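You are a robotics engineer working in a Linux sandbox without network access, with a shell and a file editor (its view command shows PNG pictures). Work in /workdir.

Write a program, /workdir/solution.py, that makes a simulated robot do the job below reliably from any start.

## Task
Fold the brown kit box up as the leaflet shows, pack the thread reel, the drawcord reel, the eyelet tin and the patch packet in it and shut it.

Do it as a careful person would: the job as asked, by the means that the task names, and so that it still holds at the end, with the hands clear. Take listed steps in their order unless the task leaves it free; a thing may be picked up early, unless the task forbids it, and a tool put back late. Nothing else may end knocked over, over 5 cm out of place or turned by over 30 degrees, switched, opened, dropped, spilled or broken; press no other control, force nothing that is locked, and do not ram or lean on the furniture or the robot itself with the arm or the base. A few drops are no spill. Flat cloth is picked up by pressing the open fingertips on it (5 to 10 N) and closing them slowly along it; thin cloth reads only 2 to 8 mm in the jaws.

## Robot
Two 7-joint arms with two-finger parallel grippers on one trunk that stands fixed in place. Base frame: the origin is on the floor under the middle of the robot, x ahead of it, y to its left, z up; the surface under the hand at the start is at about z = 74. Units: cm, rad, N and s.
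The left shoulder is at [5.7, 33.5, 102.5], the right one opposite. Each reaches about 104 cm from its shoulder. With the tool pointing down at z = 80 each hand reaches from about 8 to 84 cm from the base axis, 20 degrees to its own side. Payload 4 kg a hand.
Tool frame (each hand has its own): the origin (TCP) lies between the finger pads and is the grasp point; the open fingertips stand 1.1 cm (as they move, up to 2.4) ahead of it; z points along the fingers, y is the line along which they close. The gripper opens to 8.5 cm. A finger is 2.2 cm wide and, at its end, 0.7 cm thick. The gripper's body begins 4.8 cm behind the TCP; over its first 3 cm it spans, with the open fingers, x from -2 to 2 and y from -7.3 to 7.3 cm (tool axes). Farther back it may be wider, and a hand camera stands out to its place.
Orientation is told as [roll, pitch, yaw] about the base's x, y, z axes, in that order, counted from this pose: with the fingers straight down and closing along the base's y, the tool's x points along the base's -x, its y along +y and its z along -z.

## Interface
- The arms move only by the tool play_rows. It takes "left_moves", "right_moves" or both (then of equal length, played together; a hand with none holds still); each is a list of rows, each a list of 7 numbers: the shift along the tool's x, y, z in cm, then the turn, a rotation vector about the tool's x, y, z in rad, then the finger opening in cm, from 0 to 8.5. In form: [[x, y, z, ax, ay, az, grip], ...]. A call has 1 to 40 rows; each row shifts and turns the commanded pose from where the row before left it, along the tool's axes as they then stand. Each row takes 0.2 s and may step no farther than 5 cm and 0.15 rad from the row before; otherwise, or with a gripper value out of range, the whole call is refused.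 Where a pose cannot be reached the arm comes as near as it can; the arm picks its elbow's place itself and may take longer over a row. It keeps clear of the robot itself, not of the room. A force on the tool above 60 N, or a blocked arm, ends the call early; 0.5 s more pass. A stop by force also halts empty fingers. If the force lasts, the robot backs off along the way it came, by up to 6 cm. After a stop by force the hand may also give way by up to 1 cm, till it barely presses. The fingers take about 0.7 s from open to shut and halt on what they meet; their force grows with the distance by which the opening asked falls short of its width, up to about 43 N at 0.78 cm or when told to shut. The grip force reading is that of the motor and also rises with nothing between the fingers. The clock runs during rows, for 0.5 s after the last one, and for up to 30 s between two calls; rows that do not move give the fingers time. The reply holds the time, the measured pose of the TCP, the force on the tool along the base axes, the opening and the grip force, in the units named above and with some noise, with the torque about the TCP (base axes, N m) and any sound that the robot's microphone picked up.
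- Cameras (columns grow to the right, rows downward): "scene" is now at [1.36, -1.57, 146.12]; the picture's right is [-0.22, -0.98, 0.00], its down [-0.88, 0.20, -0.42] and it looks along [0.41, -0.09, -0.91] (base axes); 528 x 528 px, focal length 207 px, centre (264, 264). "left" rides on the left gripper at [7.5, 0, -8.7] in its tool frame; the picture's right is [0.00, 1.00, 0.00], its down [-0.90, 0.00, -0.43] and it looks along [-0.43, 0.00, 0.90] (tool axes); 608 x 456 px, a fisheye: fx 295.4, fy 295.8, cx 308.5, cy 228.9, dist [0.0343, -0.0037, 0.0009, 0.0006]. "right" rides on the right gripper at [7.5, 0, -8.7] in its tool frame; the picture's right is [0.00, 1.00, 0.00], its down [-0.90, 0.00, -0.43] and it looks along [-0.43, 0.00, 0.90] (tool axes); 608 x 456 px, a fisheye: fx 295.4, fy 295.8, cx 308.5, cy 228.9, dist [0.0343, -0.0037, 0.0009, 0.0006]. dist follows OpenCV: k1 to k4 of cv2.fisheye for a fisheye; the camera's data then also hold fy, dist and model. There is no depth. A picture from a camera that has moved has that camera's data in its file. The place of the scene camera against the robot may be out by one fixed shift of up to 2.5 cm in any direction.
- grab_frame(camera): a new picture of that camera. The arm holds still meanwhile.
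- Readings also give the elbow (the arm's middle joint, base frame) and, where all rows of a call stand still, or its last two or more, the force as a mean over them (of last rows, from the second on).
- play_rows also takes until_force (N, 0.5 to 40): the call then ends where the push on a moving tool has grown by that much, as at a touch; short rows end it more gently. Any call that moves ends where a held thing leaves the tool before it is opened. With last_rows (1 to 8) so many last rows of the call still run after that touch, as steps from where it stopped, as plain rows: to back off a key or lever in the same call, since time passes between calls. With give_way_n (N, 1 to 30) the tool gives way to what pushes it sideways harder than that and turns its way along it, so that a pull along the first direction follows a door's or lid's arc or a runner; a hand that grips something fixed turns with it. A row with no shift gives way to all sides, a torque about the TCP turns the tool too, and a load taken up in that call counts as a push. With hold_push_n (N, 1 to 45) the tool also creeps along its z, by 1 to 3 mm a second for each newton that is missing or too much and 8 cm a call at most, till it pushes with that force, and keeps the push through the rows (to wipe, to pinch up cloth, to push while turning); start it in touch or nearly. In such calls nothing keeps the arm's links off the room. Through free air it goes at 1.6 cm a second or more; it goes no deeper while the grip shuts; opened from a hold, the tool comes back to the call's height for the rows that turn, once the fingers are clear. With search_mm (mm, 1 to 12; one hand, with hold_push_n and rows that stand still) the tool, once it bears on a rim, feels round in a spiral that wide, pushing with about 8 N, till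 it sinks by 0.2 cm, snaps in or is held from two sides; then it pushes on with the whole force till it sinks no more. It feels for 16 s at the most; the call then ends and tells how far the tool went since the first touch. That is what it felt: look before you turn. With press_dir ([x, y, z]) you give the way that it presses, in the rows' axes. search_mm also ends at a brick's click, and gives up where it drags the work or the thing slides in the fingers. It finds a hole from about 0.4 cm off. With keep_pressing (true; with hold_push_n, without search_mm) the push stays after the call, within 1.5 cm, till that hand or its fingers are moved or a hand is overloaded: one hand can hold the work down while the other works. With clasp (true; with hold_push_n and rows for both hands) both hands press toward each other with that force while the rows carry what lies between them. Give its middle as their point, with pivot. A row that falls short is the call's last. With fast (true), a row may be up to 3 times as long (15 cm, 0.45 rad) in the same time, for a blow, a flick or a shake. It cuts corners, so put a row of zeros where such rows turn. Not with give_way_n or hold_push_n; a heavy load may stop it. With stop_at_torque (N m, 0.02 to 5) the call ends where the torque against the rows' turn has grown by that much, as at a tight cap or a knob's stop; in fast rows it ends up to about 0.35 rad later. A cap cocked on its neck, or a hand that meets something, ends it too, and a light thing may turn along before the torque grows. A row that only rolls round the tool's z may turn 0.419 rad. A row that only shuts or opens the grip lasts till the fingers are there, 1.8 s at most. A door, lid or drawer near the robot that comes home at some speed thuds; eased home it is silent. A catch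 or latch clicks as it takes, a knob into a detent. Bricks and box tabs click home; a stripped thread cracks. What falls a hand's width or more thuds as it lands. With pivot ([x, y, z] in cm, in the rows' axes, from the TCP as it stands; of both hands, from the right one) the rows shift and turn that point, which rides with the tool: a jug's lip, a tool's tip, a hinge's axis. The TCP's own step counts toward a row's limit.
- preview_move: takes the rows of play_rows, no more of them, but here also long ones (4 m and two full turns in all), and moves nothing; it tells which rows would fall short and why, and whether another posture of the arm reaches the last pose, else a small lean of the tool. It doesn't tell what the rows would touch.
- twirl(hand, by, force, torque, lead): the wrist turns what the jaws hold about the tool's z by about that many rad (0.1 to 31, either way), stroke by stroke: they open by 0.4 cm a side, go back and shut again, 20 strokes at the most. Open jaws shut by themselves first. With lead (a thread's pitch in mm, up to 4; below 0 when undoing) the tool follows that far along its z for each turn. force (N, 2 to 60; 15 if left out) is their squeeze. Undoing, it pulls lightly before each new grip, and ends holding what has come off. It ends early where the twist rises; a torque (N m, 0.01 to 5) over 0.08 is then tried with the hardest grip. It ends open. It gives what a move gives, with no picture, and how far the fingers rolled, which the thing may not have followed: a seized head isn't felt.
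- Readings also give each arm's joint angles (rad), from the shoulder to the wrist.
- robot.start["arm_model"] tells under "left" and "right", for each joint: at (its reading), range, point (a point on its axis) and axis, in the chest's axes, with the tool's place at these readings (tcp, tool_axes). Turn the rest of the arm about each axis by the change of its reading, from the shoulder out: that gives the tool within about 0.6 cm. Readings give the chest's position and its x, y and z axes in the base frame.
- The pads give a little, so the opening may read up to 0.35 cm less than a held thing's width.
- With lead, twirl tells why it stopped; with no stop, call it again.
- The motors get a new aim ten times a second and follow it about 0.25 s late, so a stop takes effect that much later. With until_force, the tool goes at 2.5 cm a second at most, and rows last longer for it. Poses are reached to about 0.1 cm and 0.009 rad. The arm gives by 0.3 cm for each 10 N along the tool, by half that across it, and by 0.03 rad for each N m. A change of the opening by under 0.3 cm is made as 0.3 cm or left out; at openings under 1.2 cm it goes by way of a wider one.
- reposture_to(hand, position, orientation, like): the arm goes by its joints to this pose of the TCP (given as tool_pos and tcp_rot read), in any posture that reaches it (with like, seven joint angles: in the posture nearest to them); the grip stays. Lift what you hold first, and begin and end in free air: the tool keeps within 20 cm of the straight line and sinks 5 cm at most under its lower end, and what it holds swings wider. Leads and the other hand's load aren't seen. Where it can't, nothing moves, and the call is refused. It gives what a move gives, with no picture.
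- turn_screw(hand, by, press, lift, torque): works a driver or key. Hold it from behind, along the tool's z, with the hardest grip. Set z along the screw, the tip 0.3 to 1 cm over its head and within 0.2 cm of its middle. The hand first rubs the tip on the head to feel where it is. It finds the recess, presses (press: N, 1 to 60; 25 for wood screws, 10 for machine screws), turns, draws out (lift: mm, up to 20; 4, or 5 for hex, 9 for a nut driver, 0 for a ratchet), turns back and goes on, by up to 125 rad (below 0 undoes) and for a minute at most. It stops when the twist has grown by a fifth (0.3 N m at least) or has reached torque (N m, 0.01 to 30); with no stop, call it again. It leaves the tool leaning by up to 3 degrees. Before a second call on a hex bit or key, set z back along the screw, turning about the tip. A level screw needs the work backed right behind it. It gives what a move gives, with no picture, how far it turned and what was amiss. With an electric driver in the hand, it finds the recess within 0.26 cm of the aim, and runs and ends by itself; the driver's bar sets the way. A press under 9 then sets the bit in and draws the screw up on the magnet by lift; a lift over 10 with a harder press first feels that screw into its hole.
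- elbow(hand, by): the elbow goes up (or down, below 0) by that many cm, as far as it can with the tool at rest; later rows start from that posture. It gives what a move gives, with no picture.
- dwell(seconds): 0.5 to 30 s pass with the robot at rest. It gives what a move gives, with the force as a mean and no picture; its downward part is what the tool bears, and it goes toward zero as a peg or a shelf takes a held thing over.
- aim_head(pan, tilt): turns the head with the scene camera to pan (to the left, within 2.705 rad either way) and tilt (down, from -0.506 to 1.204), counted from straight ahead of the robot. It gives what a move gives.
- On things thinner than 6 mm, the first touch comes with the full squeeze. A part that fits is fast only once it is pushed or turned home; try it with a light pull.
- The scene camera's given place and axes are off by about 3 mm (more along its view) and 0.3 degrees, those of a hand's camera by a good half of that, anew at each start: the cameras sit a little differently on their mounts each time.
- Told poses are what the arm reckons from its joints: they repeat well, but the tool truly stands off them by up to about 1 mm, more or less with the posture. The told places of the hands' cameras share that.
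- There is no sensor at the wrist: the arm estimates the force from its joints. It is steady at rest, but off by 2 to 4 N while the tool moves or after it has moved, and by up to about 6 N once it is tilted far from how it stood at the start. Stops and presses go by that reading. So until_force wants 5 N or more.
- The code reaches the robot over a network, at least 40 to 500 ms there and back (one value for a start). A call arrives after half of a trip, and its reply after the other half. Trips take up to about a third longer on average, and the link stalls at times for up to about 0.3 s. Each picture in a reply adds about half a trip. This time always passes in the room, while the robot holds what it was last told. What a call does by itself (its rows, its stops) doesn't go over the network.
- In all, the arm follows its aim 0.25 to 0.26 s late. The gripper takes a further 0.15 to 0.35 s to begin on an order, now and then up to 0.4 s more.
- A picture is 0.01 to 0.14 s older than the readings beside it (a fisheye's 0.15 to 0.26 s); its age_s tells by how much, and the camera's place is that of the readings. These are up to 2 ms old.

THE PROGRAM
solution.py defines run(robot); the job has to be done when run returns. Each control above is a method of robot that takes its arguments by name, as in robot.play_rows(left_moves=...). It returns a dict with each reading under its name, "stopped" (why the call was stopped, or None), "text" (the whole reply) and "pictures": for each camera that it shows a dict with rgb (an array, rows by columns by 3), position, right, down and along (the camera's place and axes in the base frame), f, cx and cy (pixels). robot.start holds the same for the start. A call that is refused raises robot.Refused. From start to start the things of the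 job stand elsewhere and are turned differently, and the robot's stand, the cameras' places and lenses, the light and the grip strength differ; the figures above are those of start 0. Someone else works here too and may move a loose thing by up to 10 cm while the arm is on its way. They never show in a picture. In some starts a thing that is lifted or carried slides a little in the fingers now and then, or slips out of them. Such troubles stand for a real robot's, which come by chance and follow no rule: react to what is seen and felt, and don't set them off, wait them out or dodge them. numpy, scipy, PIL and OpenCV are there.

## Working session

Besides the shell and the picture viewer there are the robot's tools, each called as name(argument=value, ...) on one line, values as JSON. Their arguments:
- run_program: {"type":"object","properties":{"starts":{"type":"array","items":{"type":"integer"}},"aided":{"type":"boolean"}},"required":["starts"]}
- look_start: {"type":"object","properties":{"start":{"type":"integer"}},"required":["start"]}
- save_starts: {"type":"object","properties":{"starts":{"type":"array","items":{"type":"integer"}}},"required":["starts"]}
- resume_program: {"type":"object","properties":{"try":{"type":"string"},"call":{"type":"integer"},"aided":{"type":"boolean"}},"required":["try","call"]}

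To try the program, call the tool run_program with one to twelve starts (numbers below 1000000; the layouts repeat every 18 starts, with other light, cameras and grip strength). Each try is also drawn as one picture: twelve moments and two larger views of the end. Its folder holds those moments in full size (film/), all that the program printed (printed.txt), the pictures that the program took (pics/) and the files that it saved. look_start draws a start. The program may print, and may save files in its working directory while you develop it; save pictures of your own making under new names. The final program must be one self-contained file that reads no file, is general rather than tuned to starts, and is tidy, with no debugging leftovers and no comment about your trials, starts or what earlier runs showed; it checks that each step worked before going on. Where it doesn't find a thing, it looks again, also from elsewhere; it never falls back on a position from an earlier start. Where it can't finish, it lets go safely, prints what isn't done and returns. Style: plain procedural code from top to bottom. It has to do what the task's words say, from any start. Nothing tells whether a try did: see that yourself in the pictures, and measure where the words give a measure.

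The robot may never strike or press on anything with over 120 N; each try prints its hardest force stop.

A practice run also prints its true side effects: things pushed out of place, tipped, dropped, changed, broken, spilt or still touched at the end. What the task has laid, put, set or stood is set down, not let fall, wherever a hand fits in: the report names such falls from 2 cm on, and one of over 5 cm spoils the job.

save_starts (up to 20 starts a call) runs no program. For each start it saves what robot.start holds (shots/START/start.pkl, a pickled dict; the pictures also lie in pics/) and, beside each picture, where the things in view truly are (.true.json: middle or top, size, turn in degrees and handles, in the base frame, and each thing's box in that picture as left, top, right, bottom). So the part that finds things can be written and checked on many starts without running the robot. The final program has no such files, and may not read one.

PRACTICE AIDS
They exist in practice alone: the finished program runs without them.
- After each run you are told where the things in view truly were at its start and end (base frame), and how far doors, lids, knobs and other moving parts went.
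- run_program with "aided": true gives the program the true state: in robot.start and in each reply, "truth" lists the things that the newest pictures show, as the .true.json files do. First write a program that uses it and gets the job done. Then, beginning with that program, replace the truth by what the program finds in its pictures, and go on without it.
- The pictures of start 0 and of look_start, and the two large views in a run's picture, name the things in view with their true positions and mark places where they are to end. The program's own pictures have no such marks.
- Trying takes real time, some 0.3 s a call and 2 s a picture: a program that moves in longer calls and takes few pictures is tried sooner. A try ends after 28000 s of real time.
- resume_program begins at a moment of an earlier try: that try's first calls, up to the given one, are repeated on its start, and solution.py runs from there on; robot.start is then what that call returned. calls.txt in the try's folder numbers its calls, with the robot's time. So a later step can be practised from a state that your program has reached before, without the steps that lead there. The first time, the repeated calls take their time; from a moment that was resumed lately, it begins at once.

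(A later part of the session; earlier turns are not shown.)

```bash
cd /workdir && ls && wc -l src/*.py dev/*.py && cat src/a_head.py src/b_arm.py
```

```text
__pycache__
dev
pics
runs
shots
solution.py
src
start0
    80 src/a_head.py
   154 src/b_arm.py
   170 src/c_move.py
    80 src/d_box.py
    75 src/e_see.py
    49 src/e_things.py
   184 src/e_track.py
   432 src/f_fold.py
    99 src/g_pack.py
    46 src/h_run.py
     9 dev/data.py
    19 dev/evalbox.py
    15 dev/evalshow.py
    16 dev/evalthings.py
    30 dev/exp.py
    28 dev/exp_046.py
    59 dev/exp_049.py
    28 dev/exp_050.py
    49 dev/exp_close.py
    27 dev/exp_fw.py
    48 dev/exp_lid.py
    28 dev/exp_lock037.py
    39 dev/exp_scoop.py
    18 dev/exp_scoop2.py
    23 dev/exp_tmp.py
    92 dev/hooks.py
    29 dev/lib0.py
    98 dev/lib1.py
    21 dev/mkresume.py
    89 dev/mock.py
     7 dev/mont.py
    12 dev/offline.py
    12 dev/showbox.py
    19 dev/t1.py
     5 dev/t2.py
    19 dev/t3.py
    19 dev/t4.py
    12 dev/t5.py
    16 dev/t6.py
     7 dev/t7.py
    20 dev/truth.py
    16 dev/tune.py
    15 dev/tune2.py
    16 dev/vis.py
  2329 total
"""Fold the kit box up as its leaflet shows, pack the four sewing things in it and shut it.

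Lengths are in cm, angles in degrees unless they are joint angles. The box frame has its origin on
the table under the middle of the box's floor, with Y toward the front wall and Z up.
"""
import cv2
import numpy as np
from scipy.ndimage import gaussian_filter
from scipy.spatial import cKDTree
from scipy.spatial.transform import Rotation

HANDS = ("left", "right")
UP = np.array([0.0, 0.0, 1.0])
TOOL_DOWN = np.diag([-1.0, 1.0, -1.0])

# The things to pack: width, length and height.
THINGS = {"patch packet": (3.4, 5.0, 2.2), "thread reel": (3.0, 3.0, 3.2),
          "drawcord reel": (4.4, 4.4, 2.4), "eyelet tin": (3.9, 3.9, 2.0)}

# What the program knows at the moment: the last readings, the aims of the hands, the things seen.
world = {}


class Failed(Exception):
    """A step could not be done."""


# ---------------------------------------------------------------------------- geometry

def turn(axis, degrees):
    return Rotation.from_rotvec(np.radians(degrees) * np.asarray(axis, float)).as_matrix()


def unit(v):
    return np.asarray(v, float) / np.linalg.norm(v, axis=-1, keepdims=True)


def cos(degrees):
    return np.cos(np.radians(degrees))


def sin(degrees):
    return np.sin(np.radians(degrees))


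def box_axes(box=None):
    return turn(UP, (world["box"] if box is None else box)[2])


def from_box(points, box=None):
    """Box frame to base frame; a box pose is (x, y, yaw)."""
    box = world["box"] if box is None else box
    return np.asarray(points, float) @ box_axes(box).T + [box[0], box[1], world["table"]]


def to_box(points):
    return (np.asarray(points, float) - from_box([0, 0, 0])) @ box_axes()


def attitude(camera_side, lean_x=0.0, lean_y=0.0):
    """Tool axes with the fingers down, the hand camera toward the given bearing, and the wrist
    leaning toward +X and +Y by the given angles."""
    return turn([1, 0, 0], -lean_y) @ turn([0, 1, 0], lean_x) @ turn(UP, camera_side - 180) @ TOOL_DOWN


def tip_reach(opening):
    """How far the fingertips stand ahead of the TCP."""
    return float(np.interp(opening, [0, 2, 4, 6, 7.3, 8.5], [2.43, 2.45, 2.28, 1.92, 1.55, 1.11]))


def tip_pose(point, axes, opening=0.0, spot=(0, 0, 0)):
    """The pose that puts a spot of the fingers (tool axes, from the middle of the tips) on a point.
    Point and axes are in the box frame; a pose is (TCP, tool axes, opening) in the base frame."""
    axes = box_axes() @ axes
    return from_box(point) - axes @ (np.asarray(spot, float) + UP * tip_reach(opening)), axes, opening


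def shifted(pose, by, opening=None):
    return pose[0] + np.asarray(by, float), pose[1], pose[2] if opening is None else opening


# ---------------------------------------------------------------------------- model of the arms

def other(hand):
    return HANDS[hand == "left"]


def outward(hand):
    """The sign of y on this hand's side."""
    return 1 if hand == "left" else -1


def joints(hand):
    return np.array(world["now"][hand + "_joint angles"], float)


def forward(hand, q):
    """For each row of joint angles: the joints' points and axes, the TCP and the tool axes."""
    model = world["arms"][hand]
    axes, shift = np.tile(world["chest axes"], (len(q), 1, 1)), np.tile(world["chest"], (len(q), 1))
    points, directions = [], []
    for j in range(7):
        point = axes @ model["point"][j] + shift
        direction = axes @ unit(model["axis"][j])
        step = Rotation.from_rotvec(direction * (q[:, j:j + 1] - model["at"][j])).as_matrix()
        axes, shift = step @ axes, np.einsum("nij,nj->ni", step, shift - point) + point
        points.append(point)
        directions.append(direction)
    tool_axes = axes @ np.array(model["tool_axes"]).T
    return np.stack(points, 1), np.stack(directions, 1), axes @ model["tcp"] + shift, tool_axes


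def shoulder_of(hand):
    return forward(hand, joints(hand)[None])[0][0, 1]


def inverse(hand, tcp, axes, swing, q=None):
    """Joint angles for each pose, with the elbow up and swung sideways by `swing` cm.
    Also tells by how much each pose is missed."""
    shoulder = shoulder_of(hand)
    reach = tcp - 31.0 * axes[:, :, 2] - shoulder
    sideways = unit(np.cross(UP, reach))
    if q is None:
        q = np.tile([0.0, 0.4, 0.0, 1.6, 0.0, 1.1, 0.0], (len(tcp), 1))
        for j, now, wanted in ((0, lambda f: f[0][:, 5] - shoulder, reach), (6, lambda f: f[3][:, :, 0], axes[:, :, 0])):
            found = forward(hand, q)
            axis, start = found[1][:, j], now(found)
            start = start - axis * (start * axis).sum(1, keepdims=True)
            q[:, j] += np.arctan2((np.cross(start, wanted) * axis).sum(1), (start * wanted).sum(1))
    for _ in range(25):
        points, directions, got, got_axes = forward(hand, q)
        error = np.hstack([tcp - got, 25 * Rotation.from_matrix(axes @ got_axes.transpose(0, 2, 1)).as_rotvec(),
                           0.3 * (swing - ((points[:, 3] - shoulder) * sideways).sum(1))[:, None]])
        if np.abs(error).max() < 0.02:
            break
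        elbow = (np.cross(directions, points[:, 3:4] - points) * sideways[:, None]).sum(2) * (np.arange(7) < 3)
        slope = np.concatenate([np.cross(directions, got[:, None] - points), 25 * directions, 0.3 * elbow[..., None]], 2)
        step = np.linalg.solve(slope @ slope.transpose(0, 2, 1) + 2.0 * np.eye(7), slope @ error[..., None])[..., 0]
        q = q + step * np.minimum(1, 0.4 / (np.abs(step).max(1, keepdims=True) + 1e-9))
    return q, np.linalg.norm(error[:, :6], axis=1)


def hand_balls(opening):
    """Balls (x, y, z, radius in the tool frame) that cover the gripper and its cameras."""
    half, tip = opening / 2, tip_reach(opening)
    balls = [[0, 0, -7.5, 3.0], [0, 0, -12.5, 4.4], [0, 0, -17.5, 4.4], [-3.8, 0, -10.1, 2.8], [7.9, 0, -9.7, 2.4],
             [5, 0, -11.3, 1.5], [6, 0, -16, 2.7], [6, 3, -16, 2.5], [6, -3, -16, 2.5]]
    for side in (1, -1):
        balls += [[0, side * (half + 0.4), tip - 0.9, 1.2], [0, side * (half + 0.5), tip - 2.7, 1.3],
                  [0, side * (half + 1.6), tip - 5.0, 1.9], [0, side * (3.6 + 0.6 * half), tip - 7.0, 2.0],
                  [0, side * (5.0 + 0.35 * half), -6.3 - 0.45 * half, 2.0]]
    return np.array(balls, float)


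def arm_balls(hand, q, opening):
    """For each row of joint angles, the middles of the balls that cover arm and hand; and their radii."""
    points, _, tcp, axes = forward(hand, q)
    local = hand_balls(opening)
    middles, radii = [tcp[:, None] + local[:, :3] @ axes.transpose(0, 2, 1)], [local[:, 3]]
    for a, b, sizes in ((0, 1, [6.5, 6.5]), (1, 3, [8.5, 7.5, 6.5, 6.5, 6.5, 7.5, 8.5]),
                        (3, 5, [8.5, 7.0, 6.0, 6.0, 6.5, 7.5]), (5, 6, [7.5, 6.0, 5.0])):
        share = np.linspace(0, 1 if b < 6 else 0.6, len(sizes))[None, :, None]
        middles.append(points[:, a:a + 1] * (1 - share) + points[:, b:b + 1] * share)
        radii.append(sizes)
    return np.concatenate(middles, 1), np.concatenate(radii)


def room_gap(middles, radii):
    """The least gap between the balls and the leaflet, the robot's mast or the things on the table."""
    gaps = [np.hypot(middles[..., 0] + 3, middles[..., 1]) - 9.0 - radii]
    if "leaflet" in world:
        foot, axes, size = world["leaflet"]
        local = (middles - foot) @ axes
        gaps.append(np.linalg.norm(local - np.clip(local, size[0], size[1]), axis=-1) - radii)
    for name, (place, _) in world["things"].items():
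        if name != world.get("fetching"):
            width, length, height = THINGS[name]
            gaps.append(np.hypot(np.maximum(np.linalg.norm(middles[..., :2] - place[:2], axis=-1) - length / 2, 0),
                                 np.maximum(middles[..., 2] - world["table"] - height, 0)) - radii)
    return np.min(gaps, axis=(0, -1))


def postures(hand, options):
    """Work out each option, a list of poses, with several swings of the elbow. Gives, for each such
    way, the option's number, the joint angles at its first pose, the balls that it sweeps with their
    radii, and its margin in cm to the ends of the joints and to the room."""
    swings = np.array([0.0, 12.0, -12.0])
    index, swing = np.repeat(np.arange(len(options)), len(swings)), np.tile(swings, len(options))
    limits = np.array(world["arms"][hand]["range"])
    limits[3, 0] = 0.45
    q, first, margin, swept, sizes = None, None, np.full(len(index), 9.0), [], []
    for k in range(len(options[0])):
        tcp, axes = (np.array([options[i][k][part] for i in index]) for part in (0, 1))
        q, missed = inverse(hand, tcp, axes, swing, q)
        if first is None:
            first = q = (q + np.pi) % (2 * np.pi) - np.pi
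        middles, radii = arm_balls(hand, q, options[0][k][2])
        to_limit = 15 * np.minimum(np.minimum(q - limits[:, 0], limits[:, 1] - q).min(1), q[:, 5] * np.sign(first[:, 5]) - 0.1)
        margin = np.min([margin, to_limit, room_gap(middles, radii), np.where(missed > 0.3, -missed, 9.0)], axis=0)
        swept.append(middles)
        sizes.append(radii)
    return index, first, np.concatenate(swept, 1), np.concatenate(sizes), margin - 0.02 * np.abs(swing)


def ball_gap(middles, radii, other_middles, other_radii):
    """The least gap between each set of balls and one other set."""
    squares = (middles ** 2).sum(-1)[..., None] + (other_middles ** 2).sum(-1) - 2 * middles @ other_middles.T
    return (np.sqrt(np.maximum(squares, 0)) - radii[:, None] - other_radii).min((-1, -2))


def best_way(hand, options, enough=3.0):
    """The option with the most room beside the other arm as it stands; among those with enough
    room the earliest. Gives its number, its first joint angles and its margin."""
    index, q, middles, radii, margin = postures(hand, options)
    beside, sizes = arm_balls(other(hand), joints(other(hand))[None], world["aim"][other(hand)][2])
    margin = np.minimum(margin, ball_gap(middles, radii, beside[0], sizes))
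    best = np.argmax(np.minimum(margin, enough) + 0.01 * margin - 0.3 * index / len(options))
    return index[best], q[best], margin[best]


def best_pair(hand, options, other_options, enough=3.0):
    """Like best_way, for the options of one hand together with those of the other."""
    ways = postures(hand, options), postures(other(hand), other_options)
    merit = [np.minimum(w[4], enough) - w[0] / (w[0].max() + 1) for w in ways]
    mine, theirs = np.argsort(-merit[0])[:20], np.argsort(-merit[1])[:400]
    best = None
    for i in mine:
        gap = ball_gap(ways[1][2][theirs], ways[1][3], ways[0][2][i], ways[0][3])
        margin = np.minimum(np.minimum(ways[0][4][i], ways[1][4][theirs]), gap)
        score = 2 * np.minimum(margin, 1.2) + 0.01 * margin + 0.5 * (merit[0][i] + merit[1][theirs])
        j = theirs[np.argmax(score)]
        if best is None or score.max() > best[0]:
            best = score.max(), (ways[0][0][i], ways[0][1][i]), (ways[1][0][j], ways[1][1][j]), margin[np.argmax(score)]
    return best[1:]
```

```bash
cd /workdir && cat src/c_move.py src/d_box.py
```

```text
# ---------------------------------------------------------------------------- moving

def call(control, **arguments):
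    reply = getattr(world["robot"], control)(**arguments)
    if "left_tool_pos" in reply:
        world["now"] = reply
    world["clicks"] = world.get("clicks", 0) + str(reply.get("heard", "")).count("click")
    return reply


def measured(hand):
    now = world["now"]
    axes = Rotation.from_euler("xyz", now[hand + "_tcp_rot"]).as_matrix() @ TOOL_DOWN
    return np.array(now[hand + "_tool_pos"], float), axes, now[hand + "_opening"]


def aim(hand):
    return world["aim"][hand]


def aim_where_it_is(hand):
    world["aim"][hand] = measured(hand)[:2] + (aim(hand)[2],)


def force(hand):
    return np.array(world["now"][hand + "_force"], float)


def fingertips(hand):
    tcp, axes, opening = measured(hand)
    return tcp + axes[:, 2] * tip_reach(opening)


def move_hands(paths, step=3.0, rest=0, must_reach=True, **options):
    """Take each hand through its poses in straight lines, all in step, then stand still for `rest` rows.
    True if a touch that was asked for ended the move."""
    passed = {hand: [aim(hand)] for hand in paths}
    rows = {hand: [] for hand in paths}
    for goals in zip(*paths.values()):
        legs = [(goal[0] - way[-1][0], Rotation.from_matrix(way[-1][1].T @ goal[1]).as_rotvec(), goal[2])
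                for goal, way in zip(goals, passed.values())]
        count = int(np.ceil(max(max(np.linalg.norm(shift) / step, np.linalg.norm(spin) / 0.12, 1e-3) for shift, spin, _ in legs)))
        for hand, (shift, spin, opening) in zip(paths, legs):
            for _ in range(count):
                tcp, axes, _ = passed[hand][-1]
                rows[hand].append([float(v) for v in (*(axes.T @ shift / count), *(spin / count), opening)])
                passed[hand].append((tcp + shift / count, axes @ Rotation.from_rotvec(spin / count).as_matrix(), opening))
    for hand in paths:
        rows[hand] += [[0.0] * 6 + rows[hand][-1][6:]] * rest
    for first in range(0, len(rows[hand]), 40):
        reply = call("play_rows", **{hand + "_moves": rows[hand][first:first + 40] for hand in paths}, **options)
        short = "out of reach" in reply["text"]
        for hand in paths:
            world["aim"][hand] = passed[hand][:first + 41][-1]
        for hand in HANDS:
            if reply["stopped"] or hand in paths and (short or "hold_push_n" in options):
                aim_where_it_is(hand)
        if reply["stopped"] and "as much as was asked" in reply["stopped"]:
            return True
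        if reply["stopped"] or short and must_reach:
            raise Failed(reply["stopped"] or "a hand could not reach its place")
    return False


def move(hand, *poses, **options):
    return move_hands({hand: poses}, **options)


def set_opening(hand, opening):
    if abs(aim(hand)[2] - opening) > 0.01:
        move(hand, shifted(aim(hand), 0, opening), rest=2)


def rise(hand, height):
    """Go straight up until the fingertips are this high over the table."""
    missing = world["table"] + height - fingertips(hand)[2]
    if missing > 0.5:
        slack = measured(hand)[0], *aim(hand)[1:]
        move(hand, slack, shifted(slack, UP * missing), must_reach=False)


def sweep_gap(hand, start, end, opening):
    """The least gap to the table's things, the room and the other arm while the joints go from start to end."""
    q = start + np.linspace(0, 1, 14)[:, None] * (end - start)
    middles, radii = arm_balls(hand, q, opening)
    beside, sizes = arm_balls(other(hand), joints(other(hand))[None], aim(other(hand))[2])
    gaps = np.minimum(room_gap(middles, radii), ball_gap(middles, radii, beside[0], sizes))
    gaps = np.minimum(gaps, (middles[..., 2] - radii).min(1) - world["table"] - 5.5)
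    if "box" in world:
        card = from_box(raised_points())
        gaps = np.minimum(gaps, ball_gap(middles, radii, card, np.full(len(card), 1.0)))
    return gaps.min() - min(0.0, gaps[0] - 1.5, gaps[-1] - 1.5)


def home_pose(hand):
    return np.array([42.0, 40.0 * outward(hand), world["table"] + 34.0]), attitude(0.0), 0.0


def travel(hand, pose, q):
    """Go through free air to a pose, in the posture q, by a detour if the direct way is too tight."""
    opening = min(aim(hand)[2], pose[2])
    set_opening(hand, opening)
    here, stops = measured(hand), []
    for via in (shifted(here, 12 * UP), shifted(pose, 12 * UP), shifted(here, 24 * UP), shifted(pose, 24 * UP), home_pose(hand)):
        _, found, _, _, margin = postures(hand, [[via]])
        if margin.max() > 0:
            stops.append((via, found[margin.argmax()]))

    def merit(way):
        passed = [joints(hand)] + [like for _, like in way]
        return min(1.4, *(sweep_gap(hand, a, b, opening) for a, b in zip(passed, passed[1:]))) - 0.1 * len(way)

    ways = [[(pose, q)]] + [[a, (pose, q)] for a in stops] + [[a, b, (pose, q)] for a in stops for b in stops if a is not b]
    for _ in range(4):
        way = ways[0] if merit(ways[0]) > 1.25 else max(ways, key=merit)
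        ways = [each for each in ways if each is not way] or ways
        try:
            for via, like in way:
                reply = call("reposture_to", hand=hand, position=via[0].tolist(), like=like.tolist(),
                             orientation=Rotation.from_matrix(via[1] @ TOOL_DOWN).as_euler("xyz").tolist())
                world["aim"][hand] = (via[0], via[1], opening)
                if reply["stopped"]:
                    aim_where_it_is(hand)
                    raise Failed(reply["stopped"])
        except world["robot"].Refused:
            continue
        return set_opening(hand, pose[2])
    raise Failed(f"the {hand} arm found no way to its place")


def go_to(hand, options):
    """Go to the first pose of the option that has the most room. Gives that option's number."""
    number, q, margin = best_way(hand, options)
    if margin < 0:
        park(other(hand))
        number, q, margin = best_way(hand, options)
    if margin < 0:
        raise Failed(f"there is no room for the {hand} hand")
    rise(hand, 11.0)
    travel(hand, options[number][0], q)
    return number


def park(hand):
    """Take the hand up and out to its own side."""
    rise(hand, 12.0)
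    pose = home_pose(hand)
    if np.linalg.norm(measured(hand)[0] - pose[0]) > 3:
        travel(hand, pose, best_way(hand, [[pose]])[1])


def press_down(hand, newtons, brace=(0, 0, 0)):
    """Press down, a little slanted toward `brace` (box frame), and leave the push on.
    The arm is the spring: the farther it reaches out, the softer it is."""
    brace = box_axes() @ brace
    reach = np.linalg.norm((measured(hand)[0] - shoulder_of(hand))[:2])
    for _ in range(6):
        felt, (tcp, axes, opening), there = force(hand), aim(hand), measured(hand)[0]
        goal = tcp - UP * (newtons - felt[2]) * reach / 1100
        if felt[2] > 0.4 * newtons:
            goal = goal + brace * np.clip((0.2 * felt[2] + felt @ brace) / 16, -0.45, 0.45)
        goal = there + (goal - there) * min(1.0, 3.0 / np.linalg.norm(goal - there))
        if np.linalg.norm(goal - tcp) < 0.17:
            return
        move(hand, (goal, axes, opening), step=0.6, rest=2)


def wait(seconds):
    call("dwell", seconds=seconds)


# ---------------------------------------------------------------------------- model of the box

X, Y = np.eye(3)[:2]
MIDDLE = 0.15  # height of the middle of the flat board, where the creases turn


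def both_halves(half):
    return half + [(-x, y) for x, y in reversed(half)]


# Each panel: the panel it hangs on, the way it points when flat, and its outline on the flat blank,
# which begins and ends on its crease. Near and far are as the robot sees them.
PANELS = {
    "floor": (None, Y, both_halves([(7.65, -8.15), (7.65, 8.15)])),
    "front wall": ("floor", Y, both_halves([(7.75, 8.15), (7.75, 13.25)])),
    "wall top": ("front wall", Y, both_halves([(7.3, 13.25), (7.3, 13.95)])),
    "inner wall": ("wall top", Y, both_halves([(7.3, 13.95), (7.3, 18.7), (5.9, 18.7), (5.8, 19.1), (2.3, 19.1), (2.2, 18.7)])),
    "back wall": ("floor", -Y, both_halves([(7.75, -8.15), (7.75, -13.29)])),
    "lid": ("back wall", -Y, both_halves([(7.25, -13.29), (7.25, -28.56)])),
    "flap": ("lid", -Y, both_halves([(6.6, -28.56), (6.35, -30.6), (5.6, -32.8)])),
}
for name, sign in (("near", -1), ("far", 1)):
    PANELS[name + " side"] = ("floor", sign * X, [(sign * x, y) for x, y in ((7.65, -7.82), (12.75, -7.82), (12.75, 7.82), (7.65, 7.82))])
    PANELS[name + " wing"] = ("lid", sign * X, [(sign * x, y) for x, y in (
        (7.25, -13.8), (9.0, -14.8), (10.4, -16.6), (11.35, -18.8), (11.35, -26.5), (7.25, -27.7))])
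    for part, end in ((" front ear", 1), (" back ear", -1)):
        PANELS[name + part] = (name + " side", end * Y, [(sign * x, end * y) for x, y in (
            (7.9, 7.82), (7.9, 13.65), (11.5, 13.65), (12.5, 11.8), (12.5, 7.82))])


def crease_of(name):
    """The middle of a panel's crease on the flat blank."""
    outline = PANELS[name][2]
    return np.array([*np.add(outline[0], outline[-1]) / 2, MIDDLE])


def placings(angles):
    """For each panel, the axes and the shift that take it from the flat blank to its place in the box frame.
    The floor's angle is how far the tray is tipped up about the back wall's crease."""
    spin, hinge = turn(X, angles["floor"]), crease_of("back wall")
    placed = {"floor": (spin, hinge - spin @ hinge)}
    for name, (parent, flat, _) in PANELS.items():
        if parent:
            (axes, shift), hinge = placed[parent], crease_of(name)
            spin = turn(np.cross(flat, UP), angles[name])
            placed[name] = axes @ spin, axes @ (hinge - spin @ hinge) + shift
    return placed


def hinge_of(name, along=0.0):
    """A point of a panel's crease, `along` from its middle, the way the panel points when it is
    unfolded and the way it swings first, all in the box frame."""
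    parent, flat, _ = PANELS[name]
    axes, shift = placings(world["angles"])[parent]
    return axes @ (crease_of(name) + along * np.abs(np.cross(flat, UP))) + shift, axes @ flat, axes @ UP


def tipped(points, angle):
    """Points of the box frame, turned about the back wall's crease."""
    hinge = crease_of("back wall")
    return (np.asarray(points, float) - hinge) @ turn(X, angle).T + hinge


def card_points(angles=None):
    """Points all over the box, in the box frame."""
    points = []
    for name, (axes, shift) in placings(angles or world["angles"]).items():
        outline = np.array([[*corner, MIDDLE] for corner in PANELS[name][2]])
        rim = np.concatenate([np.linspace(a, b, int(np.linalg.norm(b - a) / 1.5) + 1, endpoint=False)
                              for a, b in zip(outline, np.roll(outline, -1, 0))])
        inner = [(share * rim + (1 - share) * rim.mean(0))[::skip] for share, skip in ((0.65, 2), (0.3, 4))]
        points.append(np.concatenate([rim, *inner]) @ axes.T + shift)
    return np.concatenate(points)


def raised_points(angles=None):
    points = card_points(angles)
    return np.concatenate([points[points[:, 2] > 1.0], [-50 * UP]])
```

```bash
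cd /workdir && cat src/e_see.py src/e_things.py src/e_track.py
```

```text
# ---------------------------------------------------------------------------- pictures

def take_picture(hand):
    return call("grab_frame", camera=hand)["pictures"][hand]


def project(picture, points):
    """Where points of the base frame lie in a hand camera's fisheye picture."""
    local = (points - picture["position"]) @ np.array([picture["right"], picture["down"], picture["along"]]).T
    sideways = np.hypot(local[..., 0], local[..., 1]) + 1e-9
    angle = np.minimum(np.arctan2(sideways, local[..., 2]), 1.5)
    bent = angle * np.polyval([*picture["dist"][::-1], 1], angle ** 2)
    return local[..., :2] * (bent / sideways)[..., None] * [picture["f"], picture["fy"]] + [picture["cx"], picture["cy"]]


def top_view(picture, middle, yaw, height, xs, ys):
    """The picture as seen from above on a level plane: rows along the turned x, columns along the turned y."""
    axes = turn(UP, yaw)
    points = [middle[0], middle[1], world["table"] + height] + xs[:, None, None] * axes[:, 0] + ys[:, None] * axes[:, 1]
    return cv2.remap(picture["rgb"], project(picture, points).astype(np.float32), None, cv2.INTER_LINEAR).astype(np.float32)


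def find_border(pictures, measure, length, yaws, nearest):
    """The straight border of a given length on the table, beyond x = `nearest`, across which a measure
    of the colour rises most clearly. Gives its clearness from 0 to 1, its middle and its yaw."""
    xs, ys = np.arange(-50, 55, 0.3), np.arange(-60, 60, 0.6)
    middle, best = np.array([50.0, -10.0]), (-1.0,)
    for yaw in yaws:
        rises = []
        for picture in pictures:
            view = top_view(picture, middle, yaw, 0.0, xs, ys)
            rises.append(np.clip(cv2.filter2D(measure(view), -1, np.array([[-1.0], [-1], [0], [1], [1]]) / 180), -1, 1))
            rises[-1][cv2.erode(view.max(2), np.ones((7, 3))) < 6] = 0
        score = cv2.blur(np.max(rises, 0), (int(length / 0.6), 3), borderType=cv2.BORDER_CONSTANT)
        score[middle[0] + xs[:, None] * cos(yaw) - ys * sin(yaw) < nearest] = 0
        row, column = np.unravel_index(score.argmax(), score.shape)
        best = max(best, (score.max(), *(middle + turn(UP, yaw)[:2, :2] @ [xs[row], ys[column]]), yaw))
    return best[0], np.array([*best[1:3], world["table"]]), best[3]


def find_table_and_leaflet(pictures):
    """The table's edge is where the wood begins, and the leaflet's foot where the white paper does."""
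    clearness, middle, yaw = find_border(pictures, lambda rgb: rgb[..., 0] - 0.6 * rgb[..., 2], 110, np.arange(-10, 10.1, 1.0), 5)
    if clearness < 0.3:
        return False
    world["edge"] = middle, turn(UP, yaw) @ X
    clearness, foot, yaw = find_border(pictures, lambda rgb: np.minimum(rgb[..., 2], 1.6 * rgb[..., 2] - 0.6 * rgb[..., 0]), 42,
                                       np.arange(-30, 30.1, 1.5), middle[0] + 15)
    if clearness < 0.45:
        return False
    leaning = np.array([[0, sin(30), cos(30)], [1, 0, 0], [0, cos(30), -sin(30)]])
    world["leaflet"] = foot - 0.3 * X, turn(UP, yaw) @ leaning, np.array([[-21, 0, 0], [21, 30.5, 1.0]])
    return True


def overview(x):
    """Pictures from both hands, high over the table."""
    poses = {hand: (np.array([x, y, world["table"] + 36]), attitude(0.0), 0.0) for hand, y in zip(HANDS, (14, -26))}
    for hand in HANDS:
        rise(hand, 22.0)
    for hand in HANDS:
        go_to(hand, [[poses[hand]]])
    return [take_picture(hand) for hand in HANDS]


def survey():
    """Find the table's edge, the leaflet, the box and the things; from several places if need be."""
    for ahead in (0, 6, -6, 3):
        x = world["edge"][0][0] + 27 + ahead if "edge" in world else 52 + ahead
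        pictures = overview(np.clip(x, 38, 62))
        if ("leaflet" in world or find_table_and_leaflet(pictures)) and find_all(pictures):
            return
    raise Failed("the box or the things could not be found")


# ---------------------------------------------------------------------------- seeing the things

def seen_level(picture, middle, reach, height):
    """A picture seen from above at some height: the places of its pixels, the logarithms of their
    colours, and how far each colour is from those of wood and card (0 to 1)."""
    ticks = np.arange(-reach, reach, 0.12)
    places = middle[:2] + np.stack(np.meshgrid(ticks, ticks, indexing="ij"), -1)
    rgb = gaussian_filter(top_view(picture, middle, 0.0, height, ticks, ticks), (0.7, 0.7, 0))
    logs, whole = np.log(rgb + 15), np.log(picture["rgb"][::4, ::4] + 15.0).reshape(-1, 3)
    warmth = whole[:, 0] - whole[:, 2]
    wood = np.median(whole[(warmth > 0.5 * np.percentile(warmth, 90)) & (whole[:, 0] >= np.median(whole[:, 0]))], 0)
    warm, red = logs[..., 0] - logs[..., 2], logs[..., 0] - logs[..., 1]
    pale = 2.2 - 3 * warm / max(wood[0] - wood[2], 0.05)
    hue = 5 * np.abs(red - (wood[0] - wood[1]) - 0.4 * (warm - wood[0] + wood[2])) - 0.7
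    return places, logs, np.clip(np.maximum(pale, hue), 0, 1)


def mean_over(layer, patch):
    return cv2.filter2D(np.float32(layer), -1, np.float32(patch / patch.sum()))


def is_free(places, others):
    """Whether a thing could lie at these places: on the table, before the leaflet and not on one of the others."""
    inside, to_leaflet, _ = clearances(places)
    return (inside > 0) & (to_leaflet > 1) & np.all([np.linalg.norm(places - place[:2], axis=-1) > 2.4 for place in [1e3 * X, *others]], 0)


def find_upright(picture, name, middle, reach, others):
    """The best match of a thing's top by its outline, its colour and, for a reel, its hole. Gives score, place and bearing."""
    width, length, height = THINGS[name]
    places, logs, odd = seen_level(picture, middle, reach, height)
    slopes = gaussian_filter(logs, (1, 1, 0), (1, 0, 0)) + 1j * gaussian_filter(logs, (1, 1, 0), (0, 1, 0))
    field = (slopes ** 2).sum(2)
    field /= gaussian_filter(np.abs(field), 2.5) + 4e-4
    offsets = 0.12 * (np.arange(-40, 41)[:, None] + 1j * np.arange(-40, 41))
    hole = np.clip(mean_over(logs[..., 1], np.abs(np.abs(offsets) - 0.9) < 0.25) - mean_over(logs[..., 1], np.abs(offsets) < 0.25), 0, 0.5) / 0.5
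    best, free = (0.0, middle, 0.0), is_free(places, others)
    for bearing in np.arange(0, 180, 3.0 if reach < 5 else 10.0) if length > width else [0.0]:
        turned = offsets * np.exp(-1j * np.radians(bearing))
        out = np.maximum(np.abs(turned.real) - length / 2, np.abs(turned.imag) - width / 2) if length > width else np.abs(offsets) - width / 2
        rim, doubled = np.exp(-(out / 0.12) ** 2), np.exp(2j * np.arctan2(*np.gradient(out)[::-1]))
        outline = sum(cv2.filter2D(np.float32(part(field)), -1, np.float32(part(doubled) * rim / rim.sum())) for part in (np.real, np.imag))
        colour = hole if "reel" in name else np.clip(2 * mean_over(odd, out < 0), 0, 1) * (1 - hole ** 2)
        score = outline * colour * np.clip(1.5 - 1.6 * mean_over(odd, np.abs(out - 1.3) < 0.5), 0, 1) * free
        at = np.unravel_index(score.argmax(), score.shape)
        best = max(best, (score[at], np.array([*places[at], world["table"]]), bearing), key=lambda each: each[0])
    return best


# ---------------------------------------------------------------------------- seeing the box

def hidden_by_robot(eye, xs, ys):
    """Which places of the table the arms and hands may hide from an eye."""
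    rays = unit(np.stack(np.broadcast_arrays(xs[::6, None], ys[::6], world["table"]), -1) - eye)
    hidden = np.zeros(rays.shape[:2], bool)
    for hand in HANDS:
        middles, radii = arm_balls(hand, joints(hand)[None], measured(hand)[2])
        distances = np.linalg.norm(middles[0] - eye, axis=1)
        cones = np.sqrt(np.maximum(0, 1 - ((radii + 0.8) / distances) ** 2))
        hidden |= ((rays @ unit(middles[0] - eye).T > cones) & (distances > radii + 3)).any(2)
    return cv2.resize(np.uint8(hidden), (len(ys), len(xs)))


def edge_view(picture):
    """A picture seen from above as a field of edges. At each place the field holds a complex number:
    its size tells how clear an edge or a line is there, and its angle is twice that edge's bearing."""
    eye = np.array(picture["position"]) - UP * world["table"]
    step, grid = eye[2] / 230, np.arange(756)
    ahead = np.array(picture["along"][:2]) / max(0.6, -picture["along"][2])
    corner = eye[:2] + 0.6 * eye[2] * ahead - grid.mean() * step
    rgb = top_view(picture, corner, 0.0, 0.0, grid * step, grid * step)
    light, field, strength = np.log(rgb + 15).mean(2), 0, 0
    for bearing in np.exp(1j * np.radians(np.arange(0, 180, 15))):
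        offsets = (np.arange(-12, 13)[:, None] + 1j * np.arange(-12, 13)) / bearing
        along, across = offsets.real / 5, offsets.imag
        steps = across * np.exp(-(along ** 2 + (across / 1.15) ** 2) / 2)
        lines = (1 - (across / 1.6) ** 2) * np.exp(-(along ** 2 + (across / 1.6) ** 2) / 2)
        energy = sum(gain * cv2.filter2D(light, -1, (kernel - kernel.mean()) / np.abs(kernel).sum()) ** 2 for gain, kernel in ((1, steps), (1.5, lines)))
        field, strength = field + np.complex64(bearing ** 2) * energy, strength + energy
    warmth = gaussian_filter(rgb[..., 0] - rgb[..., 2], 1.0)
    not_card = cv2.morphologyEx(np.uint8(warmth < 0.3 * np.percentile(warmth, 97)), cv2.MORPH_OPEN, np.ones((7, 7)))
    blind = not_card & hidden_by_robot(picture["position"], corner[0] + grid * step, corner[1] + grid * step) | (gaussian_filter(rgb.max(2), 1.0) < 5)
    shown = (cv2.dilate(blind, np.ones((13, 13))) | cv2.erode(not_card, np.ones((9, 9)))) == 0
    grain = np.median(strength[shown]) if shown.any() else 1.0
    field = field / (gaussian_filter(strength, 2.8) + grain)
    field = (field - gaussian_filter(field, 6.0)) * shown
    sharp = np.dstack([field.real, field.imag, shown]).astype(np.float32)
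    return {"eye": eye, "corner": corner, "step": step, "sharp": sharp, "soft": cv2.GaussianBlur(sharp, (0, 0), 0.18 / step)}


def rim_of(name):
    """Points along a panel's outline on the flat blank, and the way the outline runs at each."""
    outline = np.array([[*corner, MIDDLE] for corner in PANELS[name][2]])
    if cv2.contourArea(outline[:, :2].astype(np.float32), True) < 0:
        outline = outline[::-1]
    runs = np.roll(outline, -1, 0) - outline
    counts = np.round(np.linalg.norm(runs, axis=1) / 0.6).astype(int)
    points = [start + run * (np.arange(count)[:, None] + 0.5) / max(count, 1) for start, run, count in zip(outline, runs, counts)]
    slots = [[x * sign, 7.45, MIDDLE] for x in np.arange(2.5, 5.7, 0.6) for sign in (1, -1)] * (name == "floor")
    return np.vstack([*points, *slots]), np.vstack([np.repeat(unit(runs), counts, 0), *[X] * len(slots)])


RIMS = {name: rim_of(name) for name in PANELS}


def edges_in_sight(eye, angles):
    """Points on those edges of the board that an eye sees, and the way each edge runs; all in the box frame."""
    placed, points, runs, weights = placings(angles), [], [], []
    for name, (axes, shift) in placed.items():
        rim, run = RIMS[name]
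        to_eye = (eye - shift) @ axes - rim
        face = MIDDLE * np.sign(to_eye[:, 2:]) * UP
        cut_shows = to_eye[:, 0] * run[:, 1] - to_eye[:, 1] * run[:, 0] > 0.4 * np.abs(to_eye[:, 2])
        points.append(np.concatenate([rim + face, (rim - face)[cut_shows]]) @ axes.T + shift)
        runs.append(np.concatenate([run, run[cut_shows]]) @ axes.T)
        weights.append(np.concatenate([np.where(cut_shows, 0.3, 1.0), np.ones(cut_shows.sum())]))
    points, runs, weights = np.concatenate(points), np.concatenate(runs), np.concatenate(weights)
    seen = points[:, 2] < 0.7 * eye[2]
    for name, (axes, shift) in placed.items():
        local, start = (points - shift) @ axes - MIDDLE * UP, (eye - shift) @ axes - MIDDLE * UP
        crossing = local + (start - local) * (local[:, 2:] / (local[:, 2:] - start[2] + 1e-9))
        hull = cv2.convexHull(np.float32(PANELS[name][2]))[:, 0]
        sides, offsets = np.roll(hull, -1, 0) - hull, crossing[:, None, :2] - hull
        inside = (sides[:, 0] * offsets[..., 1] - sides[:, 1] * offsets[..., 0] > 0).all(1)
        seen &= ~inside | (local[:, 2] * np.sign(start[2]) > -0.08)
    seen[0] |= not seen.any()
    return points[seen], runs[seen], weights[seen]


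def cast_down(eye, points, runs):
    """Where edges lie on the table as an eye sees them and the way they run there, as complex numbers, and how much they are enlarged."""
    rays = points - eye
    scale = -eye[2] / rays[:, 2]
    runs = (runs - rays * runs[:, 2:] / rays[:, 2:]) @ [1, 1j, 0]
    return (eye + rays * scale[:, None]) @ [1, 1j, 0], runs / (np.abs(runs) + 1e-6), scale


def edges_for(view, box, angles):
    """The edges in sight in a view, each with a weight: edges that fall on one line in the view share it."""
    eye = (view["eye"] - [box[0], box[1], 0]) @ box_axes(box)
    points, runs, weights = edges_in_sight(eye, angles)
    places, ways, scale = cast_down(eye, points, runs)
    i, j = cKDTree(np.column_stack([places.real, places.imag])).query_pairs(1.0, output_type="ndarray").T
    apart = (places[j] - places[i]) * np.conj(ways[i])
    overlap = np.maximum(0, 1 - np.abs(apart.real) / (0.6 * scale[i])) * np.exp(-(apart.imag / (3.2 * view["step"])) ** 2) \
        * (ways[j] * np.conj(ways[i])).real ** 4
    return points, runs, weights / np.maximum(1, weights + np.bincount(np.r_[i, j], np.tile(overlap, 2) * weights[np.r_[j, i]], len(points)))


def agreement(view, edges, box, shifts=np.zeros((1, 2)), layer="sharp"):
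    """For each shift of a box pose: the sum of how well the field agrees with the edges, and how many of them it shows."""
    points, runs, weights = edges
    places, ways, scale = cast_down(view["eye"], points @ box_axes(box).T + [box[0], box[1], 0], runs @ box_axes(box).T)
    rows, columns = (np.float32((part - view["corner"][k]) / view["step"]) + np.float32(shifts[:, k:k + 1]) * np.float32(scale / view["step"])
                     for k, part in enumerate((places.real, places.imag)))
    found = cv2.remap(view[layer], columns, rows, cv2.INTER_LINEAR)
    doubled = np.complex64(weights * ways ** 2)
    return found[..., 0] @ doubled.real + found[..., 1] @ doubled.imag, found[..., 2] @ np.float32(weights)


def best_pose(views, box, angles, reach, pace, turns, layer="sharp"):
    """The box pose that agrees best with the views, on a grid of shifts and turns about a given pose."""
    ticks = np.arange(-round(reach / pace), round(reach / pace) + 1) * pace
    shifts = np.stack(np.meshgrid(ticks, ticks), -1).reshape(-1, 2)
    skip = 3 if len(shifts) > 1000 else 1
    edges = [[each[::skip] for each in edges_for(view, box, angles)] for view in views]
    pivot, best = np.concatenate([each[0] for each in edges]).mean(0), (-np.inf,)
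    for by in turns:
        turned = box + [*((box_axes(box) - box_axes(box + [0, 0, by])) @ pivot)[:2], by]
        scores = skip * sum(agreement(view, each, turned, shifts, layer)[0] for view, each in zip(views, edges))
        best = max(best, (scores.max(), *(turned + [*shifts[scores.argmax()], 0])))
    return np.array(best[1:])


def settled(views, box, angles):
    box = best_pose(views, box, angles, 0.6, 0.1, np.arange(-2, 2.1, 0.5))
    return best_pose(views, box, angles, 0.09, 0.03, (-0.3, -0.15, 0, 0.15, 0.3))


def fit_of(views, box, angles, layer="sharp"):
    """How well a state of the box agrees with the views: the sum over its edges, and how many of them they show."""
    return np.sum([agreement(view, edges_for(view, box, angles), box, layer=layer) for view in views], 0)[:, 0]


def states_of(name):
    """The ways in which a part may stand, each given as the angles that go with it."""
    if name == "floor":
        return [{"floor": share * a, "back wall": a} for a in np.arange(35, 48, 1.5) for share in (0, 1)]
    if name == "lid":
        return [{"back wall": b, "lid": a} for b in np.arange(43, 92, 4.5) for a in np.arange(30, 96, 4.0)]
    if name == "front wall":
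        return [{"front wall": a, "wall top": top, "inner wall": inner} for a in np.arange(0, 91, 5.0)
                for top, inner in ((0, 0), (2, 30), (10, 55), (25, 70), (40, 78), (50, 92), (86, 94))]
    if "side" in name and world["angles"][name.replace("side", "front ear")] > 45:
        return [{name: a} for a in np.arange(76, 99, 3.0)]
    if "side" in name:
        ears = name.replace("side", "front ear"), name.replace("side", "back ear")
        return [{name: a, **dict.fromkeys(ears, -33.0 * (a > 70))} for a in np.arange(0, 126, 3.0)]
    return [{name: a} for a in np.arange(-45 * ("ear" in name), 126, 3.0)]


def best_angles(views, box, angles, states, layer):
    """Of the given states, the one that agrees best with the views; in doubt, the one nearest to the expected angles."""
    def merit(state):
        change = sum(abs(state[name] - world["angles"][name]) for name in state)
        return fit_of(views, box, {**angles, **state}, layer)[0] - min(2.0, 0.06 * change)

    return {**angles, **max([{name: angles[name] for name in states[0]}, *states], key=merit)}


def fit_box(views, box, names, reach, turns):
    """Search for the box about a pose, and for the angles of the named parts. Gives pose, angles and the fit's quality."""
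    def scanned(box, angles):
        for name in names:
            angles = best_angles(views, box, angles, states_of(name), "soft")
        return angles

    found = []
    for angles in [world["angles"]] + [scanned(box, world["angles"])] * bool(names):
        for far, pace, span, trust in ((1.5, 0.3, 4, 1.3), (reach, 0.45, turns, 1.0)):
            pose = best_pose(views, box, angles, far, pace, np.arange(-span, span + 0.1, 2.0), "soft")
            found.append((trust * fit_of(views, pose, angles, "soft")[0], pose, angles))
    _, box, angles = max(found, key=lambda each: each[0])
    box = settled(views, box, angles)
    angles = scanned(box, angles)
    box = settled(views, box, angles)
    for name in names:
        tied = [name] if name != "floor" else ["back wall"] + ["floor"] * bool(angles["floor"])
        angles = best_angles(views, box, angles, [{each: angles[each] + by for each in tied} for by in np.arange(-4, 4.1, 0.8)], "sharp")
    total, count = fit_of(views, box, angles)
    return box, angles, total / max(count, 100)
```

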